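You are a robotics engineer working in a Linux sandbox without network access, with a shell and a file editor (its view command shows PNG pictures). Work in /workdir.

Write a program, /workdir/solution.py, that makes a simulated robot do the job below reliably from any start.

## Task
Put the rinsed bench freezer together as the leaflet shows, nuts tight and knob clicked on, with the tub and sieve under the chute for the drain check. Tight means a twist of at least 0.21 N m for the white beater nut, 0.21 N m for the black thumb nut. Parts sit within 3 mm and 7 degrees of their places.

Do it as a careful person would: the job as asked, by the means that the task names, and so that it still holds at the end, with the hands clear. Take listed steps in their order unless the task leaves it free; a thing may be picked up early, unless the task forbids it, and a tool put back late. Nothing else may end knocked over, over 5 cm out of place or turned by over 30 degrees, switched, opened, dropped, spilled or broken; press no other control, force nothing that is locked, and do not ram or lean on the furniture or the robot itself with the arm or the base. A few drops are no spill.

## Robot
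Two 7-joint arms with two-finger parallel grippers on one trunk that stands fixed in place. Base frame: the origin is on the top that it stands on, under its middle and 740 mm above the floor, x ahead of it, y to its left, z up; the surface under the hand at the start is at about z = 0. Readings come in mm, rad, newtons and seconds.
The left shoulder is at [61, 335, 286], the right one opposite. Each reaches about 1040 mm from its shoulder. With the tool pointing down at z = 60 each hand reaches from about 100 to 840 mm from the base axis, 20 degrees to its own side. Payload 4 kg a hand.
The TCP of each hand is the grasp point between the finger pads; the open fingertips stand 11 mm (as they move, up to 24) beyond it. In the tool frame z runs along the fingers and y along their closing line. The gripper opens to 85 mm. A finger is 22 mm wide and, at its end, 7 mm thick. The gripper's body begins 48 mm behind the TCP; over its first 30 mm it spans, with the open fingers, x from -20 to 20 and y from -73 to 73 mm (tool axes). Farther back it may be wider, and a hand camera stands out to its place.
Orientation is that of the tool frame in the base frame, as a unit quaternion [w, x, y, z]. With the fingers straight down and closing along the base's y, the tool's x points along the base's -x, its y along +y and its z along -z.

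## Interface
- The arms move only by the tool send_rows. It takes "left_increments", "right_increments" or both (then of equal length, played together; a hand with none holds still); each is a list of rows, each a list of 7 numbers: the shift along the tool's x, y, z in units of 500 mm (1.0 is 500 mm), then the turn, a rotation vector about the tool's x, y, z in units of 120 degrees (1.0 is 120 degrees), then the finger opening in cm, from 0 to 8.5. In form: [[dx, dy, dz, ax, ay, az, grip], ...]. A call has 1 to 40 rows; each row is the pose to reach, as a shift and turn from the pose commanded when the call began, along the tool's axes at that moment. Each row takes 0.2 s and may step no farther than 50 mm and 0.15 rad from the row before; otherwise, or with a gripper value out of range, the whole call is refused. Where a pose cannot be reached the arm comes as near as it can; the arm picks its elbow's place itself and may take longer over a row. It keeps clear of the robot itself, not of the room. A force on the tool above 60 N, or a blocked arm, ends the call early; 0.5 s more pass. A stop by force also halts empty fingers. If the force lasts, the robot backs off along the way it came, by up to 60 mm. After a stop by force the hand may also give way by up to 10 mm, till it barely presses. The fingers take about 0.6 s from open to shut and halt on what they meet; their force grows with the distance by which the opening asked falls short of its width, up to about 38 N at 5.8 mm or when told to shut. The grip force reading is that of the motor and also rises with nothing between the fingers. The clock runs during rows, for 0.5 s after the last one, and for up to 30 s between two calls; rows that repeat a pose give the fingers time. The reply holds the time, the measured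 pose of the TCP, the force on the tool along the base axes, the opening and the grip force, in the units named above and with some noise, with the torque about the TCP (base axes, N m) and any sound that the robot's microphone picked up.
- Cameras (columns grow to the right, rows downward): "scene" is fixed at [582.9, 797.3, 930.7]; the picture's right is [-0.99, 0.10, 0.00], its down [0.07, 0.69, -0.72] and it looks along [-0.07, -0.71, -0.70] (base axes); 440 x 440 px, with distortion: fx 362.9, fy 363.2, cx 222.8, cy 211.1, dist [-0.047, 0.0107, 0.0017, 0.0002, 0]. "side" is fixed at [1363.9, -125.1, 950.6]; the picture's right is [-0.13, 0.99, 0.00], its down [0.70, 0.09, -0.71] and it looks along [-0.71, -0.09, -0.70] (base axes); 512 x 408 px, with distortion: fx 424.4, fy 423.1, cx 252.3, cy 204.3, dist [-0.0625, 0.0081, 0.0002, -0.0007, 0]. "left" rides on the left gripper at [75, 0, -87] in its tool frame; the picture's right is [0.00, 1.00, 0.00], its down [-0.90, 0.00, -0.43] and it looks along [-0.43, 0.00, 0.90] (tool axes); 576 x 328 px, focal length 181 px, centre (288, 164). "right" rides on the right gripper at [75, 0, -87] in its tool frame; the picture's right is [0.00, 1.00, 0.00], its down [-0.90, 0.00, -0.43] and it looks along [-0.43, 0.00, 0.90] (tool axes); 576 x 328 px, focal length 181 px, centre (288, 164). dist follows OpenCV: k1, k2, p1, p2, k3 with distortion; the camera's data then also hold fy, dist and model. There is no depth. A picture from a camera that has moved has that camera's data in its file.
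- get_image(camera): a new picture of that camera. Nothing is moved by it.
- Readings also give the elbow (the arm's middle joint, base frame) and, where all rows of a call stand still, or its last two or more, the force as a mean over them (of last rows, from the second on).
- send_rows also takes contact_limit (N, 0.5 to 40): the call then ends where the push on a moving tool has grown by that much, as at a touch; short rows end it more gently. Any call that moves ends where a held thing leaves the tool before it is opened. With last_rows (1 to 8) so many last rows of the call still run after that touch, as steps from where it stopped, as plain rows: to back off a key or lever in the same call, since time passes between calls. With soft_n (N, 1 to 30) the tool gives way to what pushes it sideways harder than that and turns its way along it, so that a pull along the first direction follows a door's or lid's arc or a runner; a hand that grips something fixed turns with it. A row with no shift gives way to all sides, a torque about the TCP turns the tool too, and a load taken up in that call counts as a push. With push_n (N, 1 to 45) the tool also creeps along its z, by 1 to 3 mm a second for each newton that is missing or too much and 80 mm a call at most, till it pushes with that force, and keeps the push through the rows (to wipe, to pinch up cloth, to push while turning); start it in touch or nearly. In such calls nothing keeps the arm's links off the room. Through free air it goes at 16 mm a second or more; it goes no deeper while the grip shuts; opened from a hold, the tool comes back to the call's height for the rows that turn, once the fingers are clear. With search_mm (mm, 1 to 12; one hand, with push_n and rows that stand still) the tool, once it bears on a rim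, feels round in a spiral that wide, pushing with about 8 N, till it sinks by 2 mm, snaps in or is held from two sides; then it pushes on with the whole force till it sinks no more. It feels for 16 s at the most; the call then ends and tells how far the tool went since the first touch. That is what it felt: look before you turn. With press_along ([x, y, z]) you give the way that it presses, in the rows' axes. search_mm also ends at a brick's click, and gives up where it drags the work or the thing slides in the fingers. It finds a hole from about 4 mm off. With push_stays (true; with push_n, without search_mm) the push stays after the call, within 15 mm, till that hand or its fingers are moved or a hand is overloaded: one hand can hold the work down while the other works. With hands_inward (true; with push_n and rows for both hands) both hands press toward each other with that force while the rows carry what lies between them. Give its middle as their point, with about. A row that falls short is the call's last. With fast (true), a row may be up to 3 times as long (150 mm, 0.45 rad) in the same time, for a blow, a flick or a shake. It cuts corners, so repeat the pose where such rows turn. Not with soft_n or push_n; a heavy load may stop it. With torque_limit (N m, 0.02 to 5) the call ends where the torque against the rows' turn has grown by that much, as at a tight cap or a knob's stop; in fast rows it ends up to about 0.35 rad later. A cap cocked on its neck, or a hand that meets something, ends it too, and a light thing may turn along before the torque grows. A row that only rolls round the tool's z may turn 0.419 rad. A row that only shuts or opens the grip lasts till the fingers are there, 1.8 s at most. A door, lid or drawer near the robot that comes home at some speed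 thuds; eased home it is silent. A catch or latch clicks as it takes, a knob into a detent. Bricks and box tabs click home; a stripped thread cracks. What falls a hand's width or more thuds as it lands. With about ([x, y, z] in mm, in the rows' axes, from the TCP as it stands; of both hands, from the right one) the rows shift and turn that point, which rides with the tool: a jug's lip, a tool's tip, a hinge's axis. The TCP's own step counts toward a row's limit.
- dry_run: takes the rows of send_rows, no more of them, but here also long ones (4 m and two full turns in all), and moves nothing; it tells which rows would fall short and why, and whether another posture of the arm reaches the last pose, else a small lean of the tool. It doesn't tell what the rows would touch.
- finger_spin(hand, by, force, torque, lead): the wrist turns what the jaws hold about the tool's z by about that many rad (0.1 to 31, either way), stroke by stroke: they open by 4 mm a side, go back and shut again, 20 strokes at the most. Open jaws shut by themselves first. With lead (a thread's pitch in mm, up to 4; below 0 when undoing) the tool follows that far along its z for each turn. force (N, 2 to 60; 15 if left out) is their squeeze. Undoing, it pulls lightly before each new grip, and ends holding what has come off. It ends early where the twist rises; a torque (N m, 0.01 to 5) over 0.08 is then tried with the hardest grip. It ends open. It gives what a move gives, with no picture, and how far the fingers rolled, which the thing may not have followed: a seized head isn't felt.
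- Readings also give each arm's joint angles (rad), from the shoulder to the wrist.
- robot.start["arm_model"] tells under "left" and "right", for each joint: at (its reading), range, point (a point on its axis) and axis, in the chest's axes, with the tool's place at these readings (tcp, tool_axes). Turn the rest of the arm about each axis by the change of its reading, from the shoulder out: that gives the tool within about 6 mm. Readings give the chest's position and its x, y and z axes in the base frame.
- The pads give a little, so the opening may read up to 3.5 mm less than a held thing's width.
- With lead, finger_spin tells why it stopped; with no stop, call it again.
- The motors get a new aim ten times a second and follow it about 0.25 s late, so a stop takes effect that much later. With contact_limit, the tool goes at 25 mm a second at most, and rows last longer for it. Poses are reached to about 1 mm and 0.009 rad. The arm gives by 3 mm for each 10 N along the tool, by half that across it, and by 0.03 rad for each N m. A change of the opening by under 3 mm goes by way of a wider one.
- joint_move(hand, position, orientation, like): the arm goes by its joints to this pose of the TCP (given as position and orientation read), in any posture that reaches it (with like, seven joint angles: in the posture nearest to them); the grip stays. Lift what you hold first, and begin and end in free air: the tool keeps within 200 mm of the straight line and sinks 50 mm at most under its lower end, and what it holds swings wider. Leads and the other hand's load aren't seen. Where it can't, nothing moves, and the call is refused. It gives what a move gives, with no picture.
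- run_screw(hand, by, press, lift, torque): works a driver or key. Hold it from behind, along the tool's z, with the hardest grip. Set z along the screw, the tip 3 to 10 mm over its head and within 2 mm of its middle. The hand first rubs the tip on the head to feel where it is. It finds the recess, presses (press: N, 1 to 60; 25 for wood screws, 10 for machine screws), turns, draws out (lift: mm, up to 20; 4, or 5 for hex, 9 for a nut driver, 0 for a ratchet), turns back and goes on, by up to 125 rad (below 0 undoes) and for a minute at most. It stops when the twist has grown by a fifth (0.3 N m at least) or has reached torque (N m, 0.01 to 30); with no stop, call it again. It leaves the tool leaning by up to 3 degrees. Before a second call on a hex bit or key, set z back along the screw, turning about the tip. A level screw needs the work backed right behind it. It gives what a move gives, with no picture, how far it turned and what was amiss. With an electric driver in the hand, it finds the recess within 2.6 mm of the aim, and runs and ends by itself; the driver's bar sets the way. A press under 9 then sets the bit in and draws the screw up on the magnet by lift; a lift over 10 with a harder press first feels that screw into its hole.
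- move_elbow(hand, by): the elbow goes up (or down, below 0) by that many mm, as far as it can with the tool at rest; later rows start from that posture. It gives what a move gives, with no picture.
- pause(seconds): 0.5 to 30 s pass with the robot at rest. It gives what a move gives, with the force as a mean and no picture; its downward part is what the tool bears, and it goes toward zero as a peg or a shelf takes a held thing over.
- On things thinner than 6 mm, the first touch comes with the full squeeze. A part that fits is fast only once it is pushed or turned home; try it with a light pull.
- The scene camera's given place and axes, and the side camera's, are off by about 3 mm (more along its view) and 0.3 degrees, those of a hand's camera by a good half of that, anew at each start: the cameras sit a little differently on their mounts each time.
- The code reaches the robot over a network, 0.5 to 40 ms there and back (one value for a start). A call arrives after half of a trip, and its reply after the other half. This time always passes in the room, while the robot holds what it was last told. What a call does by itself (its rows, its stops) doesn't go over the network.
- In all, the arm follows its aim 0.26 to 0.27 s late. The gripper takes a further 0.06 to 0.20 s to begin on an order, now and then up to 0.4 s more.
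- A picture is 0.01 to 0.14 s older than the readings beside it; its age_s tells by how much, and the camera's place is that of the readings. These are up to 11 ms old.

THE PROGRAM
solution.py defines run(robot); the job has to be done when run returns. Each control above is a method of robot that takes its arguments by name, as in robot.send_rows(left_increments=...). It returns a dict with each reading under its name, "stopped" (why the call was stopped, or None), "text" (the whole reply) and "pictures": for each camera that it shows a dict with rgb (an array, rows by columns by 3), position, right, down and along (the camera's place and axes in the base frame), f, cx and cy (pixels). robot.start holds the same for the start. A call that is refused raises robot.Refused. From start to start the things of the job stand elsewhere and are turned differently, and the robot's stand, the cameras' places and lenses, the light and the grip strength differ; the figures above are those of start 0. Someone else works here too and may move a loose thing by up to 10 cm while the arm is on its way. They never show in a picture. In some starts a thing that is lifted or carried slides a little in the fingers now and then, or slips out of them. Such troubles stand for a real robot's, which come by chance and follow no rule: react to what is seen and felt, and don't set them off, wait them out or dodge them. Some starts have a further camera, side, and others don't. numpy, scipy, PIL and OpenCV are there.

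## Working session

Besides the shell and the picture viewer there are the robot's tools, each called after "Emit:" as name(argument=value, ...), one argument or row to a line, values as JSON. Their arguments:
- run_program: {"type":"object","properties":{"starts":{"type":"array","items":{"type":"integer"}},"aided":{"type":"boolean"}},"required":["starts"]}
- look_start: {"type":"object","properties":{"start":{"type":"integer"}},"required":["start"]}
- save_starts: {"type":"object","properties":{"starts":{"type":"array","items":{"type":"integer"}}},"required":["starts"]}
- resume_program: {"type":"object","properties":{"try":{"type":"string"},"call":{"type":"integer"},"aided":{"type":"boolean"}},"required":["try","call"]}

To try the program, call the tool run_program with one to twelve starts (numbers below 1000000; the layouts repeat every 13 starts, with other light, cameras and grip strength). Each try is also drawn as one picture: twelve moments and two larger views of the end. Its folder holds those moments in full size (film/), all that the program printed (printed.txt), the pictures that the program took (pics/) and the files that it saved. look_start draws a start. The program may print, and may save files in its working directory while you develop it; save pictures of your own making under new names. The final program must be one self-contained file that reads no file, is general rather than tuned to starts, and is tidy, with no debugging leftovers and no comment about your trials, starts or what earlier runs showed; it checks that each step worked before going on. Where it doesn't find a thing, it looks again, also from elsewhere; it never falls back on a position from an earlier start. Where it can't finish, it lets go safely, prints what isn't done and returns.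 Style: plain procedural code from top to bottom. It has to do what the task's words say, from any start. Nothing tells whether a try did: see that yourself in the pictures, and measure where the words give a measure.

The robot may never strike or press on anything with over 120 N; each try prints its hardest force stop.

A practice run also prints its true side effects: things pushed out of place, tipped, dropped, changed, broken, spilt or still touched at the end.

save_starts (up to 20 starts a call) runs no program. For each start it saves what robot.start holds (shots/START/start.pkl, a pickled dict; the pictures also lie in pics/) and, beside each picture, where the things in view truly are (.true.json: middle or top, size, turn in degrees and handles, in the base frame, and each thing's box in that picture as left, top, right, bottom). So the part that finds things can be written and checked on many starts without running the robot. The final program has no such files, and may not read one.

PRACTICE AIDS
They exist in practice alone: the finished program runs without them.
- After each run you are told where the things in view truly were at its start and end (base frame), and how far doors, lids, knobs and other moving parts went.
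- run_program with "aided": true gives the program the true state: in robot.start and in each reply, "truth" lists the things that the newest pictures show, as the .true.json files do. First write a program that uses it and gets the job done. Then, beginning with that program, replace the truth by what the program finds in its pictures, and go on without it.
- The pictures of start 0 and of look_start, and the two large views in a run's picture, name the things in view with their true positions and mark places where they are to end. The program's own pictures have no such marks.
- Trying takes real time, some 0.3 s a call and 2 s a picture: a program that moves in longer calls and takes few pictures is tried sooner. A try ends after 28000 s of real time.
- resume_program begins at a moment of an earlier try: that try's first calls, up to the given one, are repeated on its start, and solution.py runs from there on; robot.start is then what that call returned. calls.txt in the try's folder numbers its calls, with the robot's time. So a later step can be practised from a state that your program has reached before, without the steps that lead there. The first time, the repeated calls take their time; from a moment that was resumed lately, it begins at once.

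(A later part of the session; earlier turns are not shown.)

```bash
cd /workdir; cat src/70_run.py; cat src/60_handle.py
```

```text
# ---------------------------------------------------------------- the job

def run(robot):
    job.update(robot.start, robot=robot)
    try:
        survey()
        for name in PARTS:
            fit(name)
            if name == 'white nut':
                tighten(name)
            elif name == 'black nut 2':
                tighten('black nut 1', name)
        print('The freezer is put together.')
    except (Trouble, Stuck) as trouble:
        print(f'Stopped: {trouble}. Not done:', ', '.join(loose()))
    for hand in HANDS:
        try:
            park(hand)
        except Trouble as trouble:
            print(f'Also: {trouble}')
# ---------------------------------------------------------------- picking up and putting down


def check_hold(hand):
    if hand in held and width(hand) < max(job['gripped'] - 2.5, job['gripped'] / 2):
        doubts.append(load_pose(hand)[:3, 3])
        raise Trouble(f'the {held.pop(hand)[0]} has slipped out of the fingers')


def lose(name, why):
    doubts.append(places.pop(name)[:3, 3])
    raise Trouble(why)


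def load_pose(hand):
    return tool(hand) @ held[hand][1]


def glide(hand, pose, limit, step=48.0):
    """Moves gently to the pose. Returns whether the hand met something on the way."""
    aims[hand] = tool(hand)
    ended = move(hand, pose, step=step, contact_limit=limit)
    check_hold(hand)
    if ended == 'out of reach':
        fall_short(hand, pose)
    return ended is not None


def arrive(hand, pose, limit=6):
    """Glides to a pose where nothing should be in the way. Returns whether the hand got there."""
    for _ in range(2):
        if gap(tool(hand), pose)[0] < 1 or not glide(hand, pose, limit):
            return True
    return gap(tool(hand), pose)[0] < 2.5


def rise(hand, height):
    glide(hand, raised(tool(hand), height), 10)


def vantage(hand, stance, point):
    """A pose, turned like the stance, from which the hand's camera sees the point from close by."""
    points = body_points(hand)
    for depth in (135, 160, 185, 210):
        for aside in (75, 50, 25, 0):
            pose = stance.copy()
            pose[:3, 3] += point - apply(stance, [aside, 0, CAMERA[2] + depth])
            pose = within_reach(hand, pose)
            room = min(apply(pose, points)[:, 2].min(), clearance(apply(pose, points), obstacles()))
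            if room > 12 and awkwardness(hand, pose, 0) < 15:
                return pose
    return within_reach(hand, raised(stance, 100))


def look_closely(hand, stance, point):
    pose = vantage(hand, stance, point)
    travel(hand, pose)
    if not arrive(hand, pose):
        doubts.append(pose[:3, 3])
        raise Trouble(f'the {hand} hand met something on its way down')
    return look(hand)


def locate(plan):
    """The part's pose as seen from close by."""
    name, pose, play = plan['name'], plan['start'], 8
    views = [look_closely(plan['hand'], pose @ plan['grip'], crown(name, pose))]
    if in_slot(name, pose):
        rack, quality = settle('rack', views, places['rack'], play)
        if quality < 0.3 or gap(rack, places['rack'])[0] > play:
            lose(name, 'the rack is not where it was')
        pose, play = rack @ inv(places['rack']) @ pose, 2.5
    found, quality = settle(name, views, pose, play)
    if quality < 0.35 or gap(found, pose)[0] > 2 + play:
        lose(name, f'the {name} is not where it was')
    return found


def draw_out(hand):
    """Draws the held part, level with the table, away from under the freezer's body."""
    name = held[hand][0]
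    part = apply(load_pose(hand), hull_points(shape_of(name), 6))
    others = {other: pose for other, pose in places.items() if other != 'freezer'}

    def room(shift):
        return side_distance(SHAPES['freezer'][:1], apply(inv(freezer[hand]), part + shift)).min()

    if part[:, 2].min() < 5 and room(0) < 4:
        points = apply(tool(hand), body_points(hand))
        shifts = [apply(at(yaw=turn), [length, 0, 1]) for length in range(5, 70, 5) for turn in range(0, 360, 15)]
        shift = min((shift for shift in shifts if room(shift) > 8),
                    key=lambda shift: norm(shift) - 4 * min(4, clearance(points + shift, others)))
        arrive(hand, at(*shift) @ tool(hand))
        return shift * [1, 1, 0]
    return np.zeros(3)


def pick_up(plan):
    """Looks at the part from close by, grips it and lifts it clear."""
    name, hand, grip = plan['name'], plan['hand'], plan['grip']
    job['plan'], openings[hand] = plan, plan['opening']
    make_room(hand, plan['end'])
    places[name] = pose = locate(plan)
    travel(hand, pose @ grip)
    if not arrive(hand, pose @ grip):
        lose(name, f'the fingers met something on their way to the {name}')
    set_fingers(hand, 0)
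    if abs(width(hand) - plan['across']) > min(3, plan['across'] / 2):
        lose(name, f'the fingers did not shut on the {name} as they should')
    miss = inv(tool(hand)) @ places.pop(name) @ grip
    miss[1, 3] = 0
    held[hand], job['gripped'] = (name, miss @ inv(grip)), width(hand)
    plan['start'] = at(*draw_out(hand)) @ pose
    seats, rim, _ = SEATS[kind_of(name)]
    seated = any(gap(pose, freezer[hand] @ seat)[0] < 12 for seat in seats)
    if not arrive(hand, raised(tool(hand), rim + 7 if seated else 14 + SLOT_DEPTH * in_slot(name, pose)), 12):
        arrive(hand, plan['start'] @ grip)
        let_go(hand, plan['opening'])
        lose(name, f'the {name} does not come up freely')


def sight(hand):
    """Looks how the held part lies in the fingers, where it may have slid or swung."""
    name, grip = held[hand]
    view, pads = look(hand), tool(hand) @ at(z=15)
    fits = [refine(name, [view], load_pose(hand), [2, 0.7, 0.7, 0.3, 0.3, 1], pads)]
    for swing in (0, -12, 12):
        start = pads @ moved([0, 0, 0, 0, swing, 0]) @ inv(pads) @ load_pose(hand)
        pose, quality = refine(name, [view], start, [4, 0.7, 7, 1, 8, 1], pads)
        fits.append((pose, quality - 0.1))
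    pose, quality = max(fits, key=lambda fit: fit[1])
    if quality > 0.3:
        held[hand] = name, inv(tool(hand)) @ pose


def carry(hand, pose):
    """Takes the held part to a pose in free air, most gently where it begins and ends."""
    name, grip = held[hand]
    first, *poses = low_route(hand, pose @ inv(grip))
    if not arrive(hand, first):
        doubts.append(first[:3, 3])
        raise Trouble(f'the {name} met something on its way up')
    ended = move(hand, *poses)
    check_hold(hand)
    if ended == 'out of reach':
        travel(hand, poses[-1])
    elif ended:
        doubts.append(load_pose(hand)[:3, 3])
        raise Trouble(f'the {name} was stopped on its way: {ended}')
    if radius_of(shape_of(name)) > 40:
        sight(hand)
    if not arrive(hand, pose @ inv(held[hand][1])):
        doubts.append(pose[:3, 3])
        raise Trouble(f'the {name} met something on its way down')


def press(hand, force, **options):
    """Pushes straight down with this force."""
    call('send_rows', **increments(hand, [aims[hand]] * (2 if options else 8)), push_n=force,
         press_along=[*map(float, -aims[hand][2, :3])], **options)
    aims[hand] = tool(hand)
    check_hold(hand)


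def insert(hand, seat, rim, slack):
    """Lowers the held part into a seat, feeling for the way where it bears on a rim."""
    name = held[hand][0]
    # A long or wide part would swing in the fingers if it were dragged over the rim.
    delicate = name in ('gate', 'lid')
    steps = np.array([0, 1, -1, 2, -2] if delicate else [0, 2, -2]) * 0.8
    nudges = sorted(((x, y) for x in steps for y in steps), key=norm)

    def go(nudge, height, limit=5, step=48.0):
        return glide(hand, seat @ at(*nudge, height) @ inv(held[hand][1]), limit, step)

    def short():
        return load_pose(hand)[2, 3] - seat[2, 3]

    # The chute has to pass in under the knob.
    carry(hand, seat @ at(0, -22 * (name == 'chute'), rim + 7))
    clear = rim + 5
    for nudge in nudges[:25 if delicate else 5]:
        go(nudge, clear)
        if not go(nudge, rim - 4, 3, 0.9 if delicate else 2):
            go(nudge, -6)
        for _ in range(2):
            if short() > slack and (short() < rim - 3 or not delicate):
                press(hand, 8, search_mm=3)
                if short() > slack:
                    glide(hand, raised(tool(hand), -short() - 6), 5)
        if short() <= slack and norm(load_pose(hand)[:2, 3] - seat[:2, 3]) < 4:
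            return
        clear = max(clear, short() + 3)
        rise(hand, clear - short())
    raise Trouble(f'the {name} does not go in')


def let_go(hand, opening):
    """Opens the fingers and takes them straight up."""
    places[held[hand][0]] = load_pose(hand)
    del held[hand]
    set_fingers(hand, opening)
    rise(hand, 20)


def set_down(plan, pose):
    """Stands the held part on the table or in the rack."""
    name, hand = plan['name'], plan['hand']
    if in_slot(name, pose):
        insert(hand, pose, SLOT_DEPTH, 4)
    else:
        carry(hand, raised(pose, 12))
        glide(hand, raised(pose, -8) @ inv(held[hand][1]), 4, 2)
    let_go(hand, plan['across'] + 6)
    places[name] = at(*places[name][:2, 3] - pose[:2, 3]) @ pose


def shift(name, plan):
    """Takes a part to another place on the table or into the rack."""
    if plan is None:
        raise Stuck(f'no grip gets the {name} out from where it lies')
    pick_up(plan)
    set_down(plan, plan['end'])


def recover():
    """After a step went wrong: puts down what is held and takes the fingers out of harm's way."""
    plan = job['plan']
    name, hand, start = plan['name'], plan['hand'], plan['start']
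    aims.update({hand: tool(hand) for hand in HANDS})
    for pose in [start] + [put_at(name, start, spot) for spot in islice(free_spots(name, start), 3)]:
        try:
            check_hold(hand)
            if hand in held:
                return set_down(plan, pose)
        except Trouble as trouble:
            print(f'Also: {trouble}')
    if hand in held:
        move(hand, raised(aims[hand], -load_pose(hand)[2, 3]), contact_limit=4)
        doubts.append(load_pose(hand)[:3, 3])
        del held[hand]
    set_fingers(hand, max(width(hand), plan['across']) + 8)
    move(hand, within_reach(hand, raised(aims[hand], 30)), contact_limit=10)


# ---------------------------------------------------------------- fitting

TWIST = 0.3  # N m, to which the nuts are tightened
PITCH = 1.0  # of their threads


def press_gasket(hand):
    """Presses the gasket down round the neck with the shut fingers."""
    openings[hand] = 0
    for turn in (30, 150, 270):
        point = apply(freezer[hand] @ at(yaw=turn), [73, 0, 178 + tip_of(0)])
        pose = at(*point, heading(hand, point)) @ DOWN
        travel(hand, raised(pose, 14))
        glide(hand, raised(pose, -5), 8)
        if tool(hand)[2, 3] - point[2] > 2.5:
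            press(hand, 8, search_mm=3)
        rise(hand, 12)


def spin(plan, turns):
    """Turns the nut between the fingers by so many turns at most. Returns its turns and whether it is tight."""
    hand, way, done, tight = plan['hand'], np.sign(turns), 0.0, False
    for _ in range(8):
        if not tight and abs(turns - done) > 0.1:
            reply = call('finger_spin', hand=hand, by=float(np.clip(2 * np.pi * (turns - done), -31, 31)), force=25,
                         torque=TWIST if way > 0 else 2 * TWIST, lead=float(way * PITCH))
            done += way * abs(reply['fingers rolled']) / (2 * np.pi)
            tight = 'twist' in (reply['stopped'] or '')
    aims[hand], openings[hand] = tool(hand), width(hand)
    places[plan['name']] = plan['end'] = raised(plan['end'], -done * PITCH)
    return done, tight


def screw_on(plan, turns):
    """Starts the held nut on its thread and runs it down; one that binds at once is backed off again."""
    del held[plan['hand']]
    for _ in range(3):
        done, tight = spin(plan, turns)
        if not tight or done > 3:
            return rise(plan['hand'], 20)
        spin(plan, -done - 0.3)
    raise Stuck(f"the {plan['name']} binds on its thread")


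def tighten(*names):
    """Grips these nuts anew, one after the other, till none of them turns any further."""
    for _ in range(4):
        turned = 0
        for name in names:
            plan = fitted[name]
            hand, stance = plan['hand'], plan['end'] @ plan['grip']
            openings[hand] = plan['across'] + 12
            travel(hand, stance)
            done, tight = spin(plan, 5) if arrive(hand, stance) else (0, False)
            rise(hand, 20)
            turned += done if tight else 1
        if turned < 0.15:
            return
    raise Stuck(f"the {' and the '.join(names)} did not get tight")


def inspect(plan):
    """Looks whether the part sits in its seat."""
    name, hand, seat = plan['name'], plan['hand'], plan['end']
    move(hand, within_reach(hand, raised(aims[hand], max(30, SEATS[kind_of(name)][1] - 10))))
    spread = np.array([3, 3, 2, 1.5, 1.5, 3 * (kind_of(name) in PERIODS)])
    views = [look(hand)]
    pose, quality = refine(name, views, seat, spread)
    if quality < 0.35 or norm(pose[:2, 3] - seat[:2, 3]) > 3:
        views.append(look_closely(hand, seat @ plan['grip'], crown(name, seat)))
        pose, quality = max((refine(name, views, seat, spread * wide) for wide in (1, 4)), key=lambda fit: fit[1])
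    if quality < 0.3:
        take_stock([name], look_round(seat[:3, 3]), seat[:3, 3], 400, [name])
        if name in places:
            raise Trouble(f'the {name} has fallen off')
    elif norm(pose[:2, 3] - seat[:2, 3]) > 3.5:
        places[name] = pose
        raise Trouble(f'the {name} sits beside its place')
    places[name], fitted[name] = seat, plan


def install(plan):
    """Fetches a part that can be taken straight to its seat, and makes it fast there."""
    name, hand = plan['name'], plan['hand']
    pick_up(plan)
    job['heard'] = ''
    insert(hand, plan['end'], *SEATS[kind_of(name)][1:])
    if name == 'knob' and 'snap' not in job['heard']:
        press(hand, 20)
    if 'nut' in name:
        # The first of the lid's nuts stays loose till the second is on, so that the lid lies level.
        screw_on(plan, 4.5 if name == 'black nut 1' else 9)
    else:
        let_go(hand, plan['parting'])
    if name == 'gasket':
        press_gasket(hand)
    inspect(plan)


def fit(name):
    """Gets a part into its seat; whatever goes wrong, it looks again and begins anew."""
    barred.clear()
    troubles = []
    for attempt in range(14):
        try:
            if attempt == 0 and name in places:
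                review(name)
            seek(name)
            above = lying_on(name)
            plan = None if above else plan_onward(name, places[name])
            if plan is None:
                first = (above + [name])[0]
                shift(first, plan_aside(first))
            elif toppled(places[name]):
                shift(name, plan)
            else:
                return install(plan)
        except Trouble as trouble:
            print(f'Trying again: {trouble}')
            if 'plan' in job:
                recover()
            troubles.append(str(trouble))
            if troubles.count(str(trouble)) > 3 and 'slipped' not in str(trouble):
                break
    raise Stuck(f'the {name} could not be fitted')
```

```bash
cd /workdir; cat src/0*.py src/10_shapes.py src/20_motion.py
```

```text
"""Puts the bench freezer together in the leaflet's order.

Lengths are in mm and angles in degrees. A pose is a 4 x 4 matrix in the base frame. Every thing has
its own frame, with the origin under its middle and z up; the freezer's lies under the barrel's
axis, with x toward the outlet.
"""
from itertools import islice

import cv2
import numpy as np
from scipy.sparse import csr_matrix
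from scipy.sparse.csgraph import dijkstra
from scipy.spatial.transform import Rotation

# ---------------------------------------------------------------- poses

inv = np.linalg.inv
norm = np.linalg.norm


def at(x=0.0, y=0.0, z=0.0, yaw=0.0):
    return moved([x, y, z, 0, 0, yaw])


def moved(step):
    """The pose that shifts by step[:3] and turns by the rotation vector step[3:]."""
    pose = np.eye(4)
    pose[:3, :3] = Rotation.from_rotvec(step[3:], degrees=True).as_matrix()
    pose[:3, 3] = step[:3]
    return pose


def step_of(pose):
    return np.r_[pose[:3, 3], Rotation.from_matrix(pose[:3, :3]).as_rotvec(degrees=True)]


def gap(first, second):
    """Distance and angle between two poses."""
    step = step_of(inv(first) @ second)
    return norm(step[:3]), norm(step[3:])


def apply(pose, points):
    return np.asarray(points, float) @ pose[:3, :3].T + pose[:3, 3]


def yaw_of(pose):
    return np.degrees(np.arctan2(pose[1, 0], pose[0, 0]))


def tilt_of(pose):
    return np.degrees(np.arccos(np.clip(pose[2, 2], -1, 1)))


def wrap(angle):
    return (angle + 180) % 360 - 180


def raised(pose, height):
    return at(z=height) @ pose


def backed(pose, distance):
    """A tool pose drawn back along the fingers."""
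    return pose @ at(z=-distance)


DOWN = np.diag([1.0, -1, -1, 1])  # fingers down, the hand's camera toward +x

# ---------------------------------------------------------------- shapes
# A shape is a list of upright prisms, solid or hollow. Each says which of its edges show in a
# picture: none, those of its top, or all.

NONE, TOP, ALL = 0, 1, 2
SOLID = 1000.0


def box(x0, x1, y0, y1, z0, z1, edges=ALL, wall=SOLID):
    return [(x0 + x1) / 2, (y0 + y1) / 2, abs(x1 - x0) / 2, abs(y1 - y0) / 2, 0, wall, z0, z1, edges]


def disc(radius, z0, z1, edges=ALL, bore=0, x=0, y=0):
    return [x, y, 0, 0, radius, radius - bore if bore else SOLID, z0, z1, edges]


def pair(prism, axis):
    """A prism and its mirror image along x or y."""
    other = list(prism)
    other['xy'.index(axis)] *= -1
    return [prism, other]


SHAPES = {name: np.array(prisms, float) for name, prisms in {
    'freezer': [
        box(-148.4, 94.4, -110.1, 110.1, 0, 167.8, TOP, wall=15),
        box(-138.8, -93.2, -94.7, 94.7, 167.8, 168.7, TOP),  # label
        box(-145, -63, -105, 105, 0, 167.8, NONE), box(63, 90, -105, 105, 0, 167.8, NONE),
        *pair(box(-65, 65, 63, 105, 0, 167.8, NONE), 'y'), disc(90, 0, 167.8, NONE, bore=63),
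        disc(67.5, 167.8, 176.3, TOP, bore=62.7),  # neck
        disc(63, 0, 95, NONE), disc(6, 95, 162, NONE),  # floor and shaft
        *pair(disc(4, 167.8, 200, NONE, x=19.7, y=91), 'y'),  # studs
        box(94, 121, -27, 27, 85, 149.5, NONE),  # gate guide
        *pair(box(94, 138, 25, 39.5, 74, 82, NONE), 'y'),
        *pair(disc(2.5, 82, 100.5, NONE, x=131.2, y=32), 'y'),  # chute pins
        box(94, 251.7, -75, 75, 0, 5.5, NONE)],
    'seal': [disc(12.6, 0, 12, bore=8.3)],
    'gasket': [disc(77, 0, 10, bore=68.8)],
    'beater': [
        box(-11.1, 11.1, -13.4, 13.4, 0, 52, TOP, wall=6.6),
        *pair(box(33.9, 50.1, -7.4, 7.4, 10, 40, TOP, wall=3.3), 'x'),
        *pair(box(11, 34, -2, 2, 10, 36, NONE), 'x'), *pair(box(-2, 2, 13, 53.7, 10, 24, TOP), 'y')],
    'scraper': [
        box(-12.3, 4.3, -6, 6, 46, 66.5), box(-11.5, -3, -3.7, 3.7, 0, 46), box(-3.5, 12.3, -1, 1, 2, 65.5)],
    'rack': [
        box(-144, 35, -25, 25, 0, 8, TOP), box(-25, 25, -7, 7, 8, 29, NONE),
        box(-80.4, -46.4, -9.5, 9.5, 8, 29, NONE), box(-134.4, -100.4, -9.5, 9.5, 8, 29, NONE)],
    'gate': [box(-20.5, 20.5, -3, 3, 0, 76), box(-20.5, 20.5, -6, 6, 76, 88), disc(5, 88, 100, TOP)],
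    'white nut': [disc(13.7, 0, 18, bore=3.2)],
    'black nut': [disc(13.6, 0, 18, bore=4)],
    'knob': [disc(12.8, 0, 23)],
    'lid': [
        disc(78.1, 0, 6), *pair(disc(14, 0, 6, bore=4.55, x=91.1, y=-20.5), 'x'),
        *pair(box(70, 86, -31, -9, 0, 6, NONE), 'x'), disc(21, 6, 22.5, bore=16.8, y=34.6)],
    'hopper': [disc(29.2, 28, 58, TOP, bore=25.2), disc(22, 18, 28, NONE), disc(15.8, 0, 18, NONE)],
    'guard': [disc(25, 0, 5, TOP, bore=18.6), disc(5.5, 0, 22, TOP)],
    'cover': [disc(29.4, 3, 8), disc(8, 8, 26, NONE), disc(24, 0, 3, NONE)],
    'pan': [
        box(-52.2, 52.2, -62.1, 62.1, 0, 20, wall=3), disc(41.9, 3, 9.4, TOP, bore=38.9),
        box(-50, 50, -60, 60, 0, 3, NONE)],
    'tub': [
        disc(46.1, 48, 53.1, TOP, bore=41.7), disc(43.5, 38, 48, NONE, bore=40),
        disc(41.5, 22, 38, NONE, bore=38), disc(39, 0, 22, NONE)],
    'sieve': [
        disc(48.5, 28, 31.4, TOP, bore=39.7), disc(40, 18, 28, NONE, bore=39), disc(33, 0, 18, NONE),
        box(48, 117.6, -6.7, 6.7, 28, 35)],
    'chute': [
        *pair(disc(7.15, 11, 26, bore=3.15, x=32, y=16.3), 'x'),
        *pair(box(19.9, 23, -11.7, 25.2, 8, 27.7, TOP), 'x'),
        *pair(box(19.9, 23, -24, -11.7, 0, 22, NONE), 'x'), box(-20, 20, -24, 25, 0, 10, NONE)],
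    'leaflet': [box(-16 * k - 16, -16 * k, -212, 212, 0, 30 * k + 30, NONE) for k in range(9)],
    'stand': [disc(58, 0, 110, NONE), box(-130, 35, -35, 35, 0, 130, NONE)],
    'mast': [disc(42, 0, 900, NONE)],
    'arm foot': [disc(64, 0, 900, NONE)],
}.items()}
PARTS = ['gasket', 'seal', 'beater', 'scraper 1', 'scraper 2', 'white nut', 'lid', 'black nut 1', 'black nut 2',
         'hopper', 'guard', 'cover', 'gate', 'knob', 'pan', 'tub', 'sieve', 'chute']  # in the leaflet's order
# kind: the turn after which a thing that is not round looks the same
PERIODS = {'freezer': 360, 'leaflet': 360, 'rack': 360, 'scraper': 360, 'lid': 360, 'sieve': 360,
           'chute': 360, 'beater': 180, 'gate': 180, 'pan': 180}
# kind: the ways in which it lies toppled, each as its turn about x and about y, and then its grip
# as width between the pads, x and z on the thing, and the height of the fingers over the table
TOPPLED = {
    'scraper': [(87, 0, 24.6, 0, 56, 0), (-87, 0, 24.6, 0, 56, 0)],
    'gate': [(87.7, 0, 41, 0, 80, 0), (0, 90, 12, 0, 82, 12)],
    'seal': [(90, 0, 23.5, 0, 17.5, 1)], 'white nut': [(90, 0, 27.4, 0, 18, 3)], 'black nut': [(90, 0, 27.6, 0, 18, 3)],
    'knob': [(90, 0, 26.5, 0, 19, 3)], 'hopper': [(65, 0, 57, 0, 50, 17)]}


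def kind_of(name):
    return name.rstrip(' 12')


def shape_of(name):
    return SHAPES[kind_of(name)]


def tip_of(opening):
    """How far the fingertips stand beyond the TCP."""
    return np.sqrt(57.5 ** 2 - (opening / 2 - 5.5) ** 2) - 33


def hand_shape(opening):
    """The gripper and wrist in the tool frame; the fingers come first."""
    tip, inner = tip_of(opening), opening / 2
    knuckle = 64 + opening / 8
    middle = (inner + 32 + knuckle) / 2
    return np.array([
        *pair(box(-11, 11, inner, inner + 7.5, tip - 38, tip), 'y'),
        *pair(box(-11, 11, inner + 7, inner + 12.5, tip - 41, tip - 4), 'y'),
        *pair(box(-14, 14, inner, inner + 32, tip - 56, tip - 42), 'y'),
        *pair(box(-18, 18, inner / 2, middle, tip - 76, tip - 56), 'y'),
        box(-20, 20, -knuckle, knuckle, -95, tip - 76), box(-19, 19, -26, 26, -95, -48),
        box(-56, -30, -19, 19, -122, -84), box(40, 101, -17, 17, -122, -82),
        box(30, 82, -48, 48, -168, -133), disc(40, -200, -100), disc(47, -340, -270)])


def side_distance(shape, points):
    """Distance, seen from above, of each point to each prism; below 0 inside."""
    q = np.abs(points[..., None, :2] - shape[:, :2]) - shape[:, 2:4]
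    x, y = q[..., 0], q[..., 1]
    side = np.hypot(np.maximum(x, 0), np.maximum(y, 0)) + np.minimum(np.maximum(x, y), 0) - shape[:, 4]
    return np.maximum(side, -side - shape[:, 5])


def distance(shape, points):
    """Distance of each point to a shape; below 0 inside."""
    side = side_distance(shape, points)
    up = np.maximum(shape[:, 6] - points[..., None, 2], points[..., None, 2] - shape[:, 7])
    return (np.hypot(np.maximum(side, 0), np.maximum(up, 0)) + np.minimum(np.maximum(side, up), 0)).min(-1)


def segment(start, end, spacing, margin):
    """Rows of point and direction along a straight edge."""
    start, end = np.array(start, float), np.array(end, float)
    length = norm(end - start)
    margin = min(margin, length / 2)
    along = np.linspace(margin, length - margin, int((length - 2 * margin) / spacing) + 2)[:, None]
    way = (end - start) / length
    return np.c_[start + along * way, np.tile(way, (len(along), 1))]


def outline(prism, inset, z, spacing, margin=0.0):
    """Rows of point and direction round a prism at the height z."""
    x, y, half_x, half_y, radius = prism[:5]
    if radius:
        radius = radius - inset
        turn = np.linspace(0, 2 * np.pi, max(10, int(6.3 * radius / spacing)), endpoint=False)
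        cos, sin = np.cos(turn), np.sin(turn)
        return np.c_[x + radius * cos, y + radius * sin, z + 0 * turn, -sin, cos, 0 * turn]
    corners = [(x + i * (half_x - inset), y + j * (half_y - inset), z)
               for i, j in ((-1, -1), (1, -1), (1, 1), (-1, 1))]
    return np.vstack([segment(corners[k - 1], corners[k], spacing, margin) for k in range(4)])


def hull_points(shape, spacing):
    return np.vstack([outline(prism, 0, z, spacing)[:, :3] for prism in shape for z in prism[6:8]])


def radius_of(shape):
    return (norm(np.abs(shape[:, :2]) + shape[:, 2:4], axis=1) + shape[:, 4]).max()


def bounds(shape, pose):
    """The lowest and the highest corner of the box round a shape in this pose."""
    points = apply(pose, hull_points(shape, 3))
    return points.min(0), points.max(0)


def crown(name, pose):
    """The point over a thing's middle at the height of its top."""
    low, high = bounds(shape_of(name), pose)
    return np.r_[(low + high)[:2] / 2, high[2]]


def toppled(pose):
    return tilt_of(pose) > 45


def put_at(name, pose, spot, turn=0):
    """The pose, shifted and turned so that the thing rests on the table with its middle over the spot."""
    low, high = bounds(shape_of(name), pose)
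    return at(*spot, turn) @ at(*-(low + high)[:2] / 2, -low[2]) @ pose


def rests_of(name):
    """The poses in which a thing lies toppled over the origin."""
    return [put_at(name, moved([0, 0, 0, *way[:2], 0]), (0, 0, 0)) for way in TOPPLED.get(kind_of(name), ())]


# ---------------------------------------------------------------- the arms

HANDS = ('right', 'left')
OPEN = 85.0
CAMERA = (75, 0, -87)  # its place in the tool frame
WRIST = 310.0  # from the TCP back to the wrist's bend
NEAR, FAR = 262.0, 724.0  # what the arm spans well from shoulder to wrist
MAST = np.array([-95.0, 0.0])  # where the trunk rises
STRAY = 100.0  # how far someone else may have moved a loose thing

job = {}  # the robot, its newest readings and the state of the work
aims = {}  # hand: the commanded pose
openings = {}  # hand: the commanded opening
places = {}  # thing: its pose, for all that are not in a hand
held = {}  # hand: the thing in it and that thing's pose in the tool frame
fitted = {}  # part: the plan by which it came into its seat
barred = []  # hands and poses at which an arm has fallen short


class Trouble(Exception):
    """A step went wrong and has to be begun anew."""


class Stuck(Exception):
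    """The job cannot be finished."""


def call(control, **arguments):
    reply = getattr(job['robot'], control)(**arguments)
    job.update(reply)
    job['heard'] = job.get('heard', '') + reply['text'].partition('heard:')[2]
    return reply


def tool(hand):
    w, x, y, z = job[hand + '_orientation']
    pose = at(*job[hand + '_position'])
    pose[:3, :3] = Rotation.from_quat([x, y, z, w]).as_matrix()
    return pose


def width(hand):
    return job[hand + '_width']


def loose():
    return [name for name in PARTS if name not in fitted]


def other_than(hand):
    return HANDS[hand == 'right']


def shoulder(hand):
    points = job['arm_model'][hand]['point']
    return np.r_[points[0][:2], points[1][2]] + job['chest position']


def obstacles():
    """All that the hands have to keep clear of."""
    feet = {f'arm foot {k + 1}': at(*shoulder(hand)[:2]) for k, hand in enumerate(HANDS)}
    return places | feet | {'mast': at(*MAST)}


def fall_short(hand, pose):
    barred.append((hand, pose))
    raise Trouble(f'the {hand} hand does not get to {pose[:3, 3].round()}')


def heading(hand, point):
    way = np.asarray(point)[..., :2] - shoulder(hand)[:2]
    return np.degrees(np.arctan2(way[..., 1], way[..., 0]))


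def wrist_of(pose):
    return apply(pose, [0, 0, -WRIST])


def roll_of(hand, pose):
    """How far the camera's side of the hand is turned from the arm's heading."""
    return wrap(np.degrees(np.arctan2(pose[0, 1], -pose[1, 1])) - heading(hand, wrist_of(pose)))


def attitude_of(hand, pose):
    """The tool's yaw, counted on from the arm's heading, and its lean as a rotation vector."""
    yaw = heading(hand, wrist_of(pose)) + roll_of(hand, pose)
    return np.r_[yaw, step_of(inv(at(yaw=yaw) @ DOWN) @ pose)[3:]]


def posed(point, attitude):
    return at(*point, attitude[0]) @ DOWN @ moved(np.r_[0, 0, 0, attitude[1:]])


def strain(hand, wrist):
    """By how many mm the wrist lies outside of what the arm spans well; below 0 inside."""
    way = wrist - shoulder(hand)
    return np.max([norm(way, axis=-1) - FAR, NEAR - norm(way, axis=-1), 200 - norm(way[..., :2], axis=-1)], 0)


def crowding(hand, pose):
    """By how many mm the hand comes too near to the other arm's foot or the trunk, and the way from there."""
    points = apply(pose, [[0, 0, -50], [70, 0, -125], [0, 0, -WRIST]])[:, :2]
    ways = np.vstack([points - shoulder(other_than(hand))[:2], points - MAST])
    depths = np.repeat([143, 120], 3) - norm(ways, axis=1)
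    return depths.max(), ways[depths.argmax()] / norm(ways[depths.argmax()])


def within_reach(hand, pose):
    """The pose, leaned about the TCP as far as the arm needs to get there."""
    way = wrist_of(pose) - shoulder(hand)
    axis = np.array([way[1], -way[0], 0]) / norm(way[:2]) * (1 if norm(way[:2]) > 350 else -1)
    pose = pose.copy()
    for _ in range(45):
        if strain(hand, wrist_of(pose)) <= 0:
            break
        pose[:3, :3] = moved(np.r_[0, 0, 0, axis])[:3, :3] @ pose[:3, :3]
    return pose


def plain_posture(hand, pose):
    """Joint angles for a pose, with the elbow straight over the line to the wrist."""
    way = wrist_of(pose) - shoulder(hand)
    upper, lower, span = 421.0, 314.0, np.clip(norm(way), 250, 733)
    elbow = np.pi - np.arccos((upper ** 2 + lower ** 2 - span ** 2) / (2 * upper * lower))
    lift = np.arctan2(norm(way[:2]), way[2]) - np.arcsin(lower * np.sin(elbow) / span)
    head = np.arctan2(way[1], way[0])
    wrist = Rotation.from_euler('ZY', [head, lift + elbow]).as_matrix().T @ pose[:3, :3]
    sign = 1 if hand == 'right' else -1
    return np.degrees([sign * head, lift, 0, elbow, -sign * np.arctan2(wrist[1, 2], wrist[0, 2]),
                       np.arccos(np.clip(wrist[2, 2], -1, 1)), sign * np.arctan2(wrist[2, 1], wrist[2, 0])])


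def rows_along(start, poses, step):
    """Poses one row apart that lead from start through the given ones."""
    rows = []
    for pose in poses:
        change = step_of(inv(start) @ pose)
        count = int(max(norm(change[:3]) / step, norm(change[3:]) / 8.4)) + 1
        rows += [start @ moved(change * k / count) for k in range(1, count + 1)]
        start = pose
    return rows


def increments(hand, rows):
    units = np.array([500, 500, 500, 120, 120, 120])
    return {hand + '_increments': [
        [*map(float, step_of(inv(aims[hand]) @ row) / units), float(openings[hand]) / 10] for row in rows]}


def move(hand, *poses, step=48.0, **options):
    """Goes through the poses in straight lines. Returns why it ended early, or None."""
    rows = rows_along(aims[hand], poses, step)
    for first in range(0, len(rows), 40):
        batch = rows[first:first + 40]
        reply = call('send_rows', **increments(hand, batch), **options)
        ended = reply['stopped'] or ('out of reach' if 'out of reach' in reply['text'] else None)
        off, turned = gap(tool(hand), batch[-1])
        aims[hand] = tool(hand) if ended or off > 2.5 or turned > 1 else batch[-1]
        if ended:
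            return ended
    return None


def set_fingers(hand, opening):
    openings[hand] = float(np.clip(opening, 0, OPEN))
    call('send_rows', **increments(hand, [aims[hand]]))


def straighten(hand, pose):
    """Brings the arm to a pose in free air by its joints, in the plain posture."""
    x, y, z, w = map(float, Rotation.from_matrix(pose[:3, :3]).as_quat())
    try:
        call('joint_move', hand=hand, position=[*map(float, pose[:3, 3])], orientation=[w, x, y, z],
             like=[*map(float, np.radians(plain_posture(hand, pose)))])
    except job['robot'].Refused as refusal:
        print(f'The {hand} arm keeps its posture: {refusal}')
    aims[hand] = tool(hand)


def body_points(hand):
    """Points on the hand and on what it holds, in the tool frame."""
    points = hull_points(hand_shape(width(hand) if hand in held else openings[hand]), 16)
    if hand in held:
        name, grip = held[hand]
        points = np.vstack([points, apply(grip, hull_points(shape_of(name), 12))])
    return points


def clearance(points, things):
    """The least distance of the points to the things, as far as it is under 15 mm."""
    least = 15.0
    for name, pose in things.items():
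        shape, local = shape_of(name), apply(inv(pose), points)
        local = local[(norm(local[:, :2], axis=1) < radius_of(shape) + 15) & (local[:, 2] < shape[:, 7].max() + 15)]
        if len(local):
            least = min(least, distance(shape, local).min())
    return least


def lift_needed(points, margin):
    """How far points must rise to pass with this margin over the table and all on it, even if it was moved."""
    lift = margin - points[:, 2].min()
    for name, pose in places.items():
        shape, around = shape_of(name), margin + STRAY * (name in loose() and pose[2, 3] < 50)
        if toppled(pose):
            shape, pose = np.array([box(*np.ravel(bounds(shape, pose), 'F'))]), at()
        local = apply(inv(pose), points)
        local = local[norm(local[:, :2], axis=1) < radius_of(shape) + around]
        over = side_distance(shape, local) < around
        if over.any():
            lift = max(lift, (shape[:, 7] - local[:, 2:])[over].max() + margin)
    return lift


def ramped(heights, slope, lead):
    """A profile of heights that reaches each of the given ones some steps early and leaves it as late."""
    apart = np.abs(np.subtract.outer(range(len(heights)), range(len(heights))))
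    return (heights - slope * np.maximum(apart - lead, 0)).max(1)


def route(hand, goal, margin=16.0):
    """Poses that swing the hand round its shoulder to the goal, or as near over it as is safe."""
    centre, points = shoulder(hand)[:2], body_points(hand)
    first, last = (np.r_[norm(pose[:2, 3] - centre), heading(hand, pose[:3, 3]), pose[2, 3], attitude_of(hand, pose)]
                   for pose in (aims[hand], goal))
    change = np.abs(last - first)
    length = norm([change[0], np.radians(change[1]) * max(first[0], last[0]), change[2]])
    poses, heights = [], []
    for radius, head, z, *attitude in np.linspace(first, last, 2 * int(max(length / 40, norm(change[3:]) / 7.5)) + 3):
        pose = posed(apply(at(*centre, z, head), [radius, 0, 0]), attitude)
        depth, way = crowding(hand, within_reach(hand, pose))
        poses.append(at(*way * max(0, depth)) @ pose)
        heights.append(z + max(0, lift_needed(apply(within_reach(hand, poses[-1]), points), margin)))
    heights = np.r_[ramped(heights, 12, 2)[::2], heights[-1]]
    poses = [within_reach(hand, raised(pose, z - pose[2, 3])) for pose, z in zip(poses[::2] + poses[-1:], heights)]
    return [pose for pose, before in zip(poses, [aims[hand]] + poses) if max(gap(pose, before)) > 0.5]


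def park(hand):
    """Takes the hand out of the other one's way."""
    side = -1 if hand == 'right' else 1
    x, y = shoulder(hand)[:2] + [330, side * 260]
    travel(hand, at(x, y, 340, side * 38) @ DOWN)


def make_room(hand, goal):
    """Parks the other hand if it is in this one's way."""
    other = other_than(hand)
    side = -1 if other == 'right' else 1
    if side * (tool(other)[1, 3] - goal[1, 3]) < 330 and side * tool(other)[1, 3] < 500:
        park(other)


def travel(hand, goal):
    """Takes the hand through free air to the goal, or as near over it as is safe."""
    make_room(hand, goal)
    for _ in range(3):
        ended = move(hand, *route(hand, goal))
        if ended not in (None, 'out of reach'):
            raise Trouble(f'the {hand} hand was stopped on its way: {ended}')
        if not ended and abs(job[hand + '_joint angles'][2]) < 0.9:
            return
        ahead = at(60 * (aims[hand][0, 3] < 250))
        lift = max(lift_needed(apply(shift @ aims[hand], body_points(hand)), 60) for shift in (at(), ahead))
        for shift in (at(z=max(lift, 0)), ahead):
            move(hand, within_reach(hand, shift @ aims[hand]), contact_limit=10 if shift is ahead else 40)
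        straighten(hand, within_reach(hand, aims[hand]))
    if move(hand, *route(hand, goal)):
        fall_short(hand, goal)


# ---------------------------------------------------------------- the way for a held part
# A part is carried low and over the bare table where it can be, so that it does not fall far.

CELL = 8.0  # of the grid on which the way is sought
BORDER = 40  # cells round that grid over which the hand may still reach


def relief(corner, cells):
    """The height of what stands on each cell of a level grid."""
    heights = np.zeros(cells, np.float32)
    for name, pose in obstacles().items():
        for prism in shape_of(name):
            points = apply(pose, hull_points([prism], 8))
            hull = cv2.convexHull(((points[:, :2] - corner) / CELL).round().astype(np.int32)[:, ::-1])
            heights = np.maximum(heights, cv2.fillConvexPoly(0 * heights, hull, points[:, 2].max()))
    return heights


def brush(radius):
    half = int(radius / CELL)
    return np.uint8(np.hypot(*np.mgrid[-half:half + 1, -half:half + 1]) * CELL <= radius)


def cheapest_path(heights, risks, start, goal):
    """The cells, each as turn, row and column, that lead from start to goal with the least risk."""
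    here = np.arange(risks.size).reshape(risks.shape)
    risks[:, [0, -1]] = risks[:, :, [0, -1]] = 1e7
    steps = [(1, 0, 0)] + [(0, i, j) for i in (-1, 0, 1) for j in (-1, 0, 1) if i or j]
    there = np.array([np.roll(here, np.negative(step), (0, 1, 2)) for step in steps])
    lengths = norm(np.multiply(steps, [30, CELL, CELL]), axis=1)[:, None, None, None]
    costs = (lengths + 0.4 * np.abs(heights.flat[there] - heights)) * (risks.flat[there] + risks)
    graph = csr_matrix((costs.ravel(), (np.tile(here.ravel(), len(steps)), there.ravel())), (here.size,) * 2)
    before = dijkstra(graph, indices=here[start], return_predecessors=True)[1]
    path = [here[goal]]
    while path[-1] != here[start]:
        path.append(before[path[-1]])
    return np.unravel_index(path[::-1], here.shape)


def doorway(hand, pose, spots):
    """Of spots where the held part has room, the nearest from which it gets to this tool pose in a straight line."""
    points, things = apply(pose, body_points(hand)), obstacles()
    shifts = spots - (pose @ held[hand][1])[:3, 3]
    shifts[..., 2] = shifts[..., 2].clip(0)
    room = min(4, clearance(points, things)) - 0.5
    for cell in zip(*np.unravel_index(norm(shifts * [1, 1, 2], axis=2).argsort(None)[:300], spots.shape[:2])):
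        if all(clearance(points + share * shifts[cell], things) > room for share in np.linspace(0.1, 1, 8)):
            return cell
    return np.unravel_index(norm(shifts[..., :2], axis=2).argmin(), spots.shape[:2])


def low_route(hand, goal):
    """Tool poses that bring the held part from near where it is to near the goal."""
    name, grip = held[hand]
    ends = np.array([(pose @ grip)[:3, 3] for pose in (aims[hand], goal)])
    corner = ends.min(0)[:2] - 18 * CELL
    rows, columns = cells = (np.ptp(ends[:, :2], axis=0) / CELL).astype(int) + 38
    grid = corner + CELL * np.dstack(np.mgrid[:rows, :columns])
    ground = relief(corner - BORDER * CELL, cells + 2 * BORDER)
    grown, under = cv2.dilate(ground, brush(20)), brush(radius_of(shape_of(name)) + 12)
    table = ((job['table'] - corner) / CELL).astype(np.int32)[..., ::-1] + BORDER
    brink = cv2.dilate(cv2.fillConvexPoly(1 + 0 * ground, table, 0), brush(radius_of(shape_of(name)) + 35))
    hazard = 20 + 80 * (cv2.dilate(ground, under) > 0) - cv2.erode(ground, under) + 200 * brink
    load = hull_points(shape_of(name), 16)
    points = np.vstack([body_points(hand)] + [apply(grip, load * [share, share, 1]) for share in (0.3, 0.6)])
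    first, last = attitude_of(hand, aims[hand]), attitude_of(hand, goal)
    turns, spots, risks = [], [], []
    for attitude in np.linspace(first, last, int(norm(last - first) / 15) + 2):
        turn = posed(-apply(posed((0, 0, 0), attitude), grip[:3, 3]), attitude)
        body = apply(turn, points)
        offsets = (body[:, :2] / CELL).round().astype(int).clip(-BORDER, BORDER) + BORDER
        heights = np.max([grown[i:i + rows, j:j + columns] - z for (i, j), z in zip(offsets, body[:, 2])], 0) + 14
        turns.append(turn)
        spots.append(np.dstack([grid, heights]))
        wrists = spots[-1] + wrist_of(turn)
        excess = np.maximum(strain(hand, wrists), np.abs(attitude[0] - heading(hand, wrists)) - 160)
        risks.append(heights + hazard[BORDER:-BORDER, BORDER:-BORDER] + 100 * excess.clip(0))
    spots = np.array(spots)
    path = cheapest_path(spots[..., 2], np.array(risks), (0, *doorway(hand, aims[hand], spots[0])),
                         (len(turns) - 1, *doorway(hand, goal, spots[-1])))
    way = spots[path]
    way[[0, -1], 2] = np.maximum(way[[0, -1], 2], ends[:, 2])
    way = np.vstack([way[:1], np.c_[way[:, :2], ramped(way[:, 2], 30, 1)][np.r_[0:len(way):2, -1]], way[-1:]])
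    return [at(*point) @ turns[k] for point, k in zip(way, np.r_[0, path[0][::2], -1, -1])]cat: 'src/0*.py': No such file or directory
```

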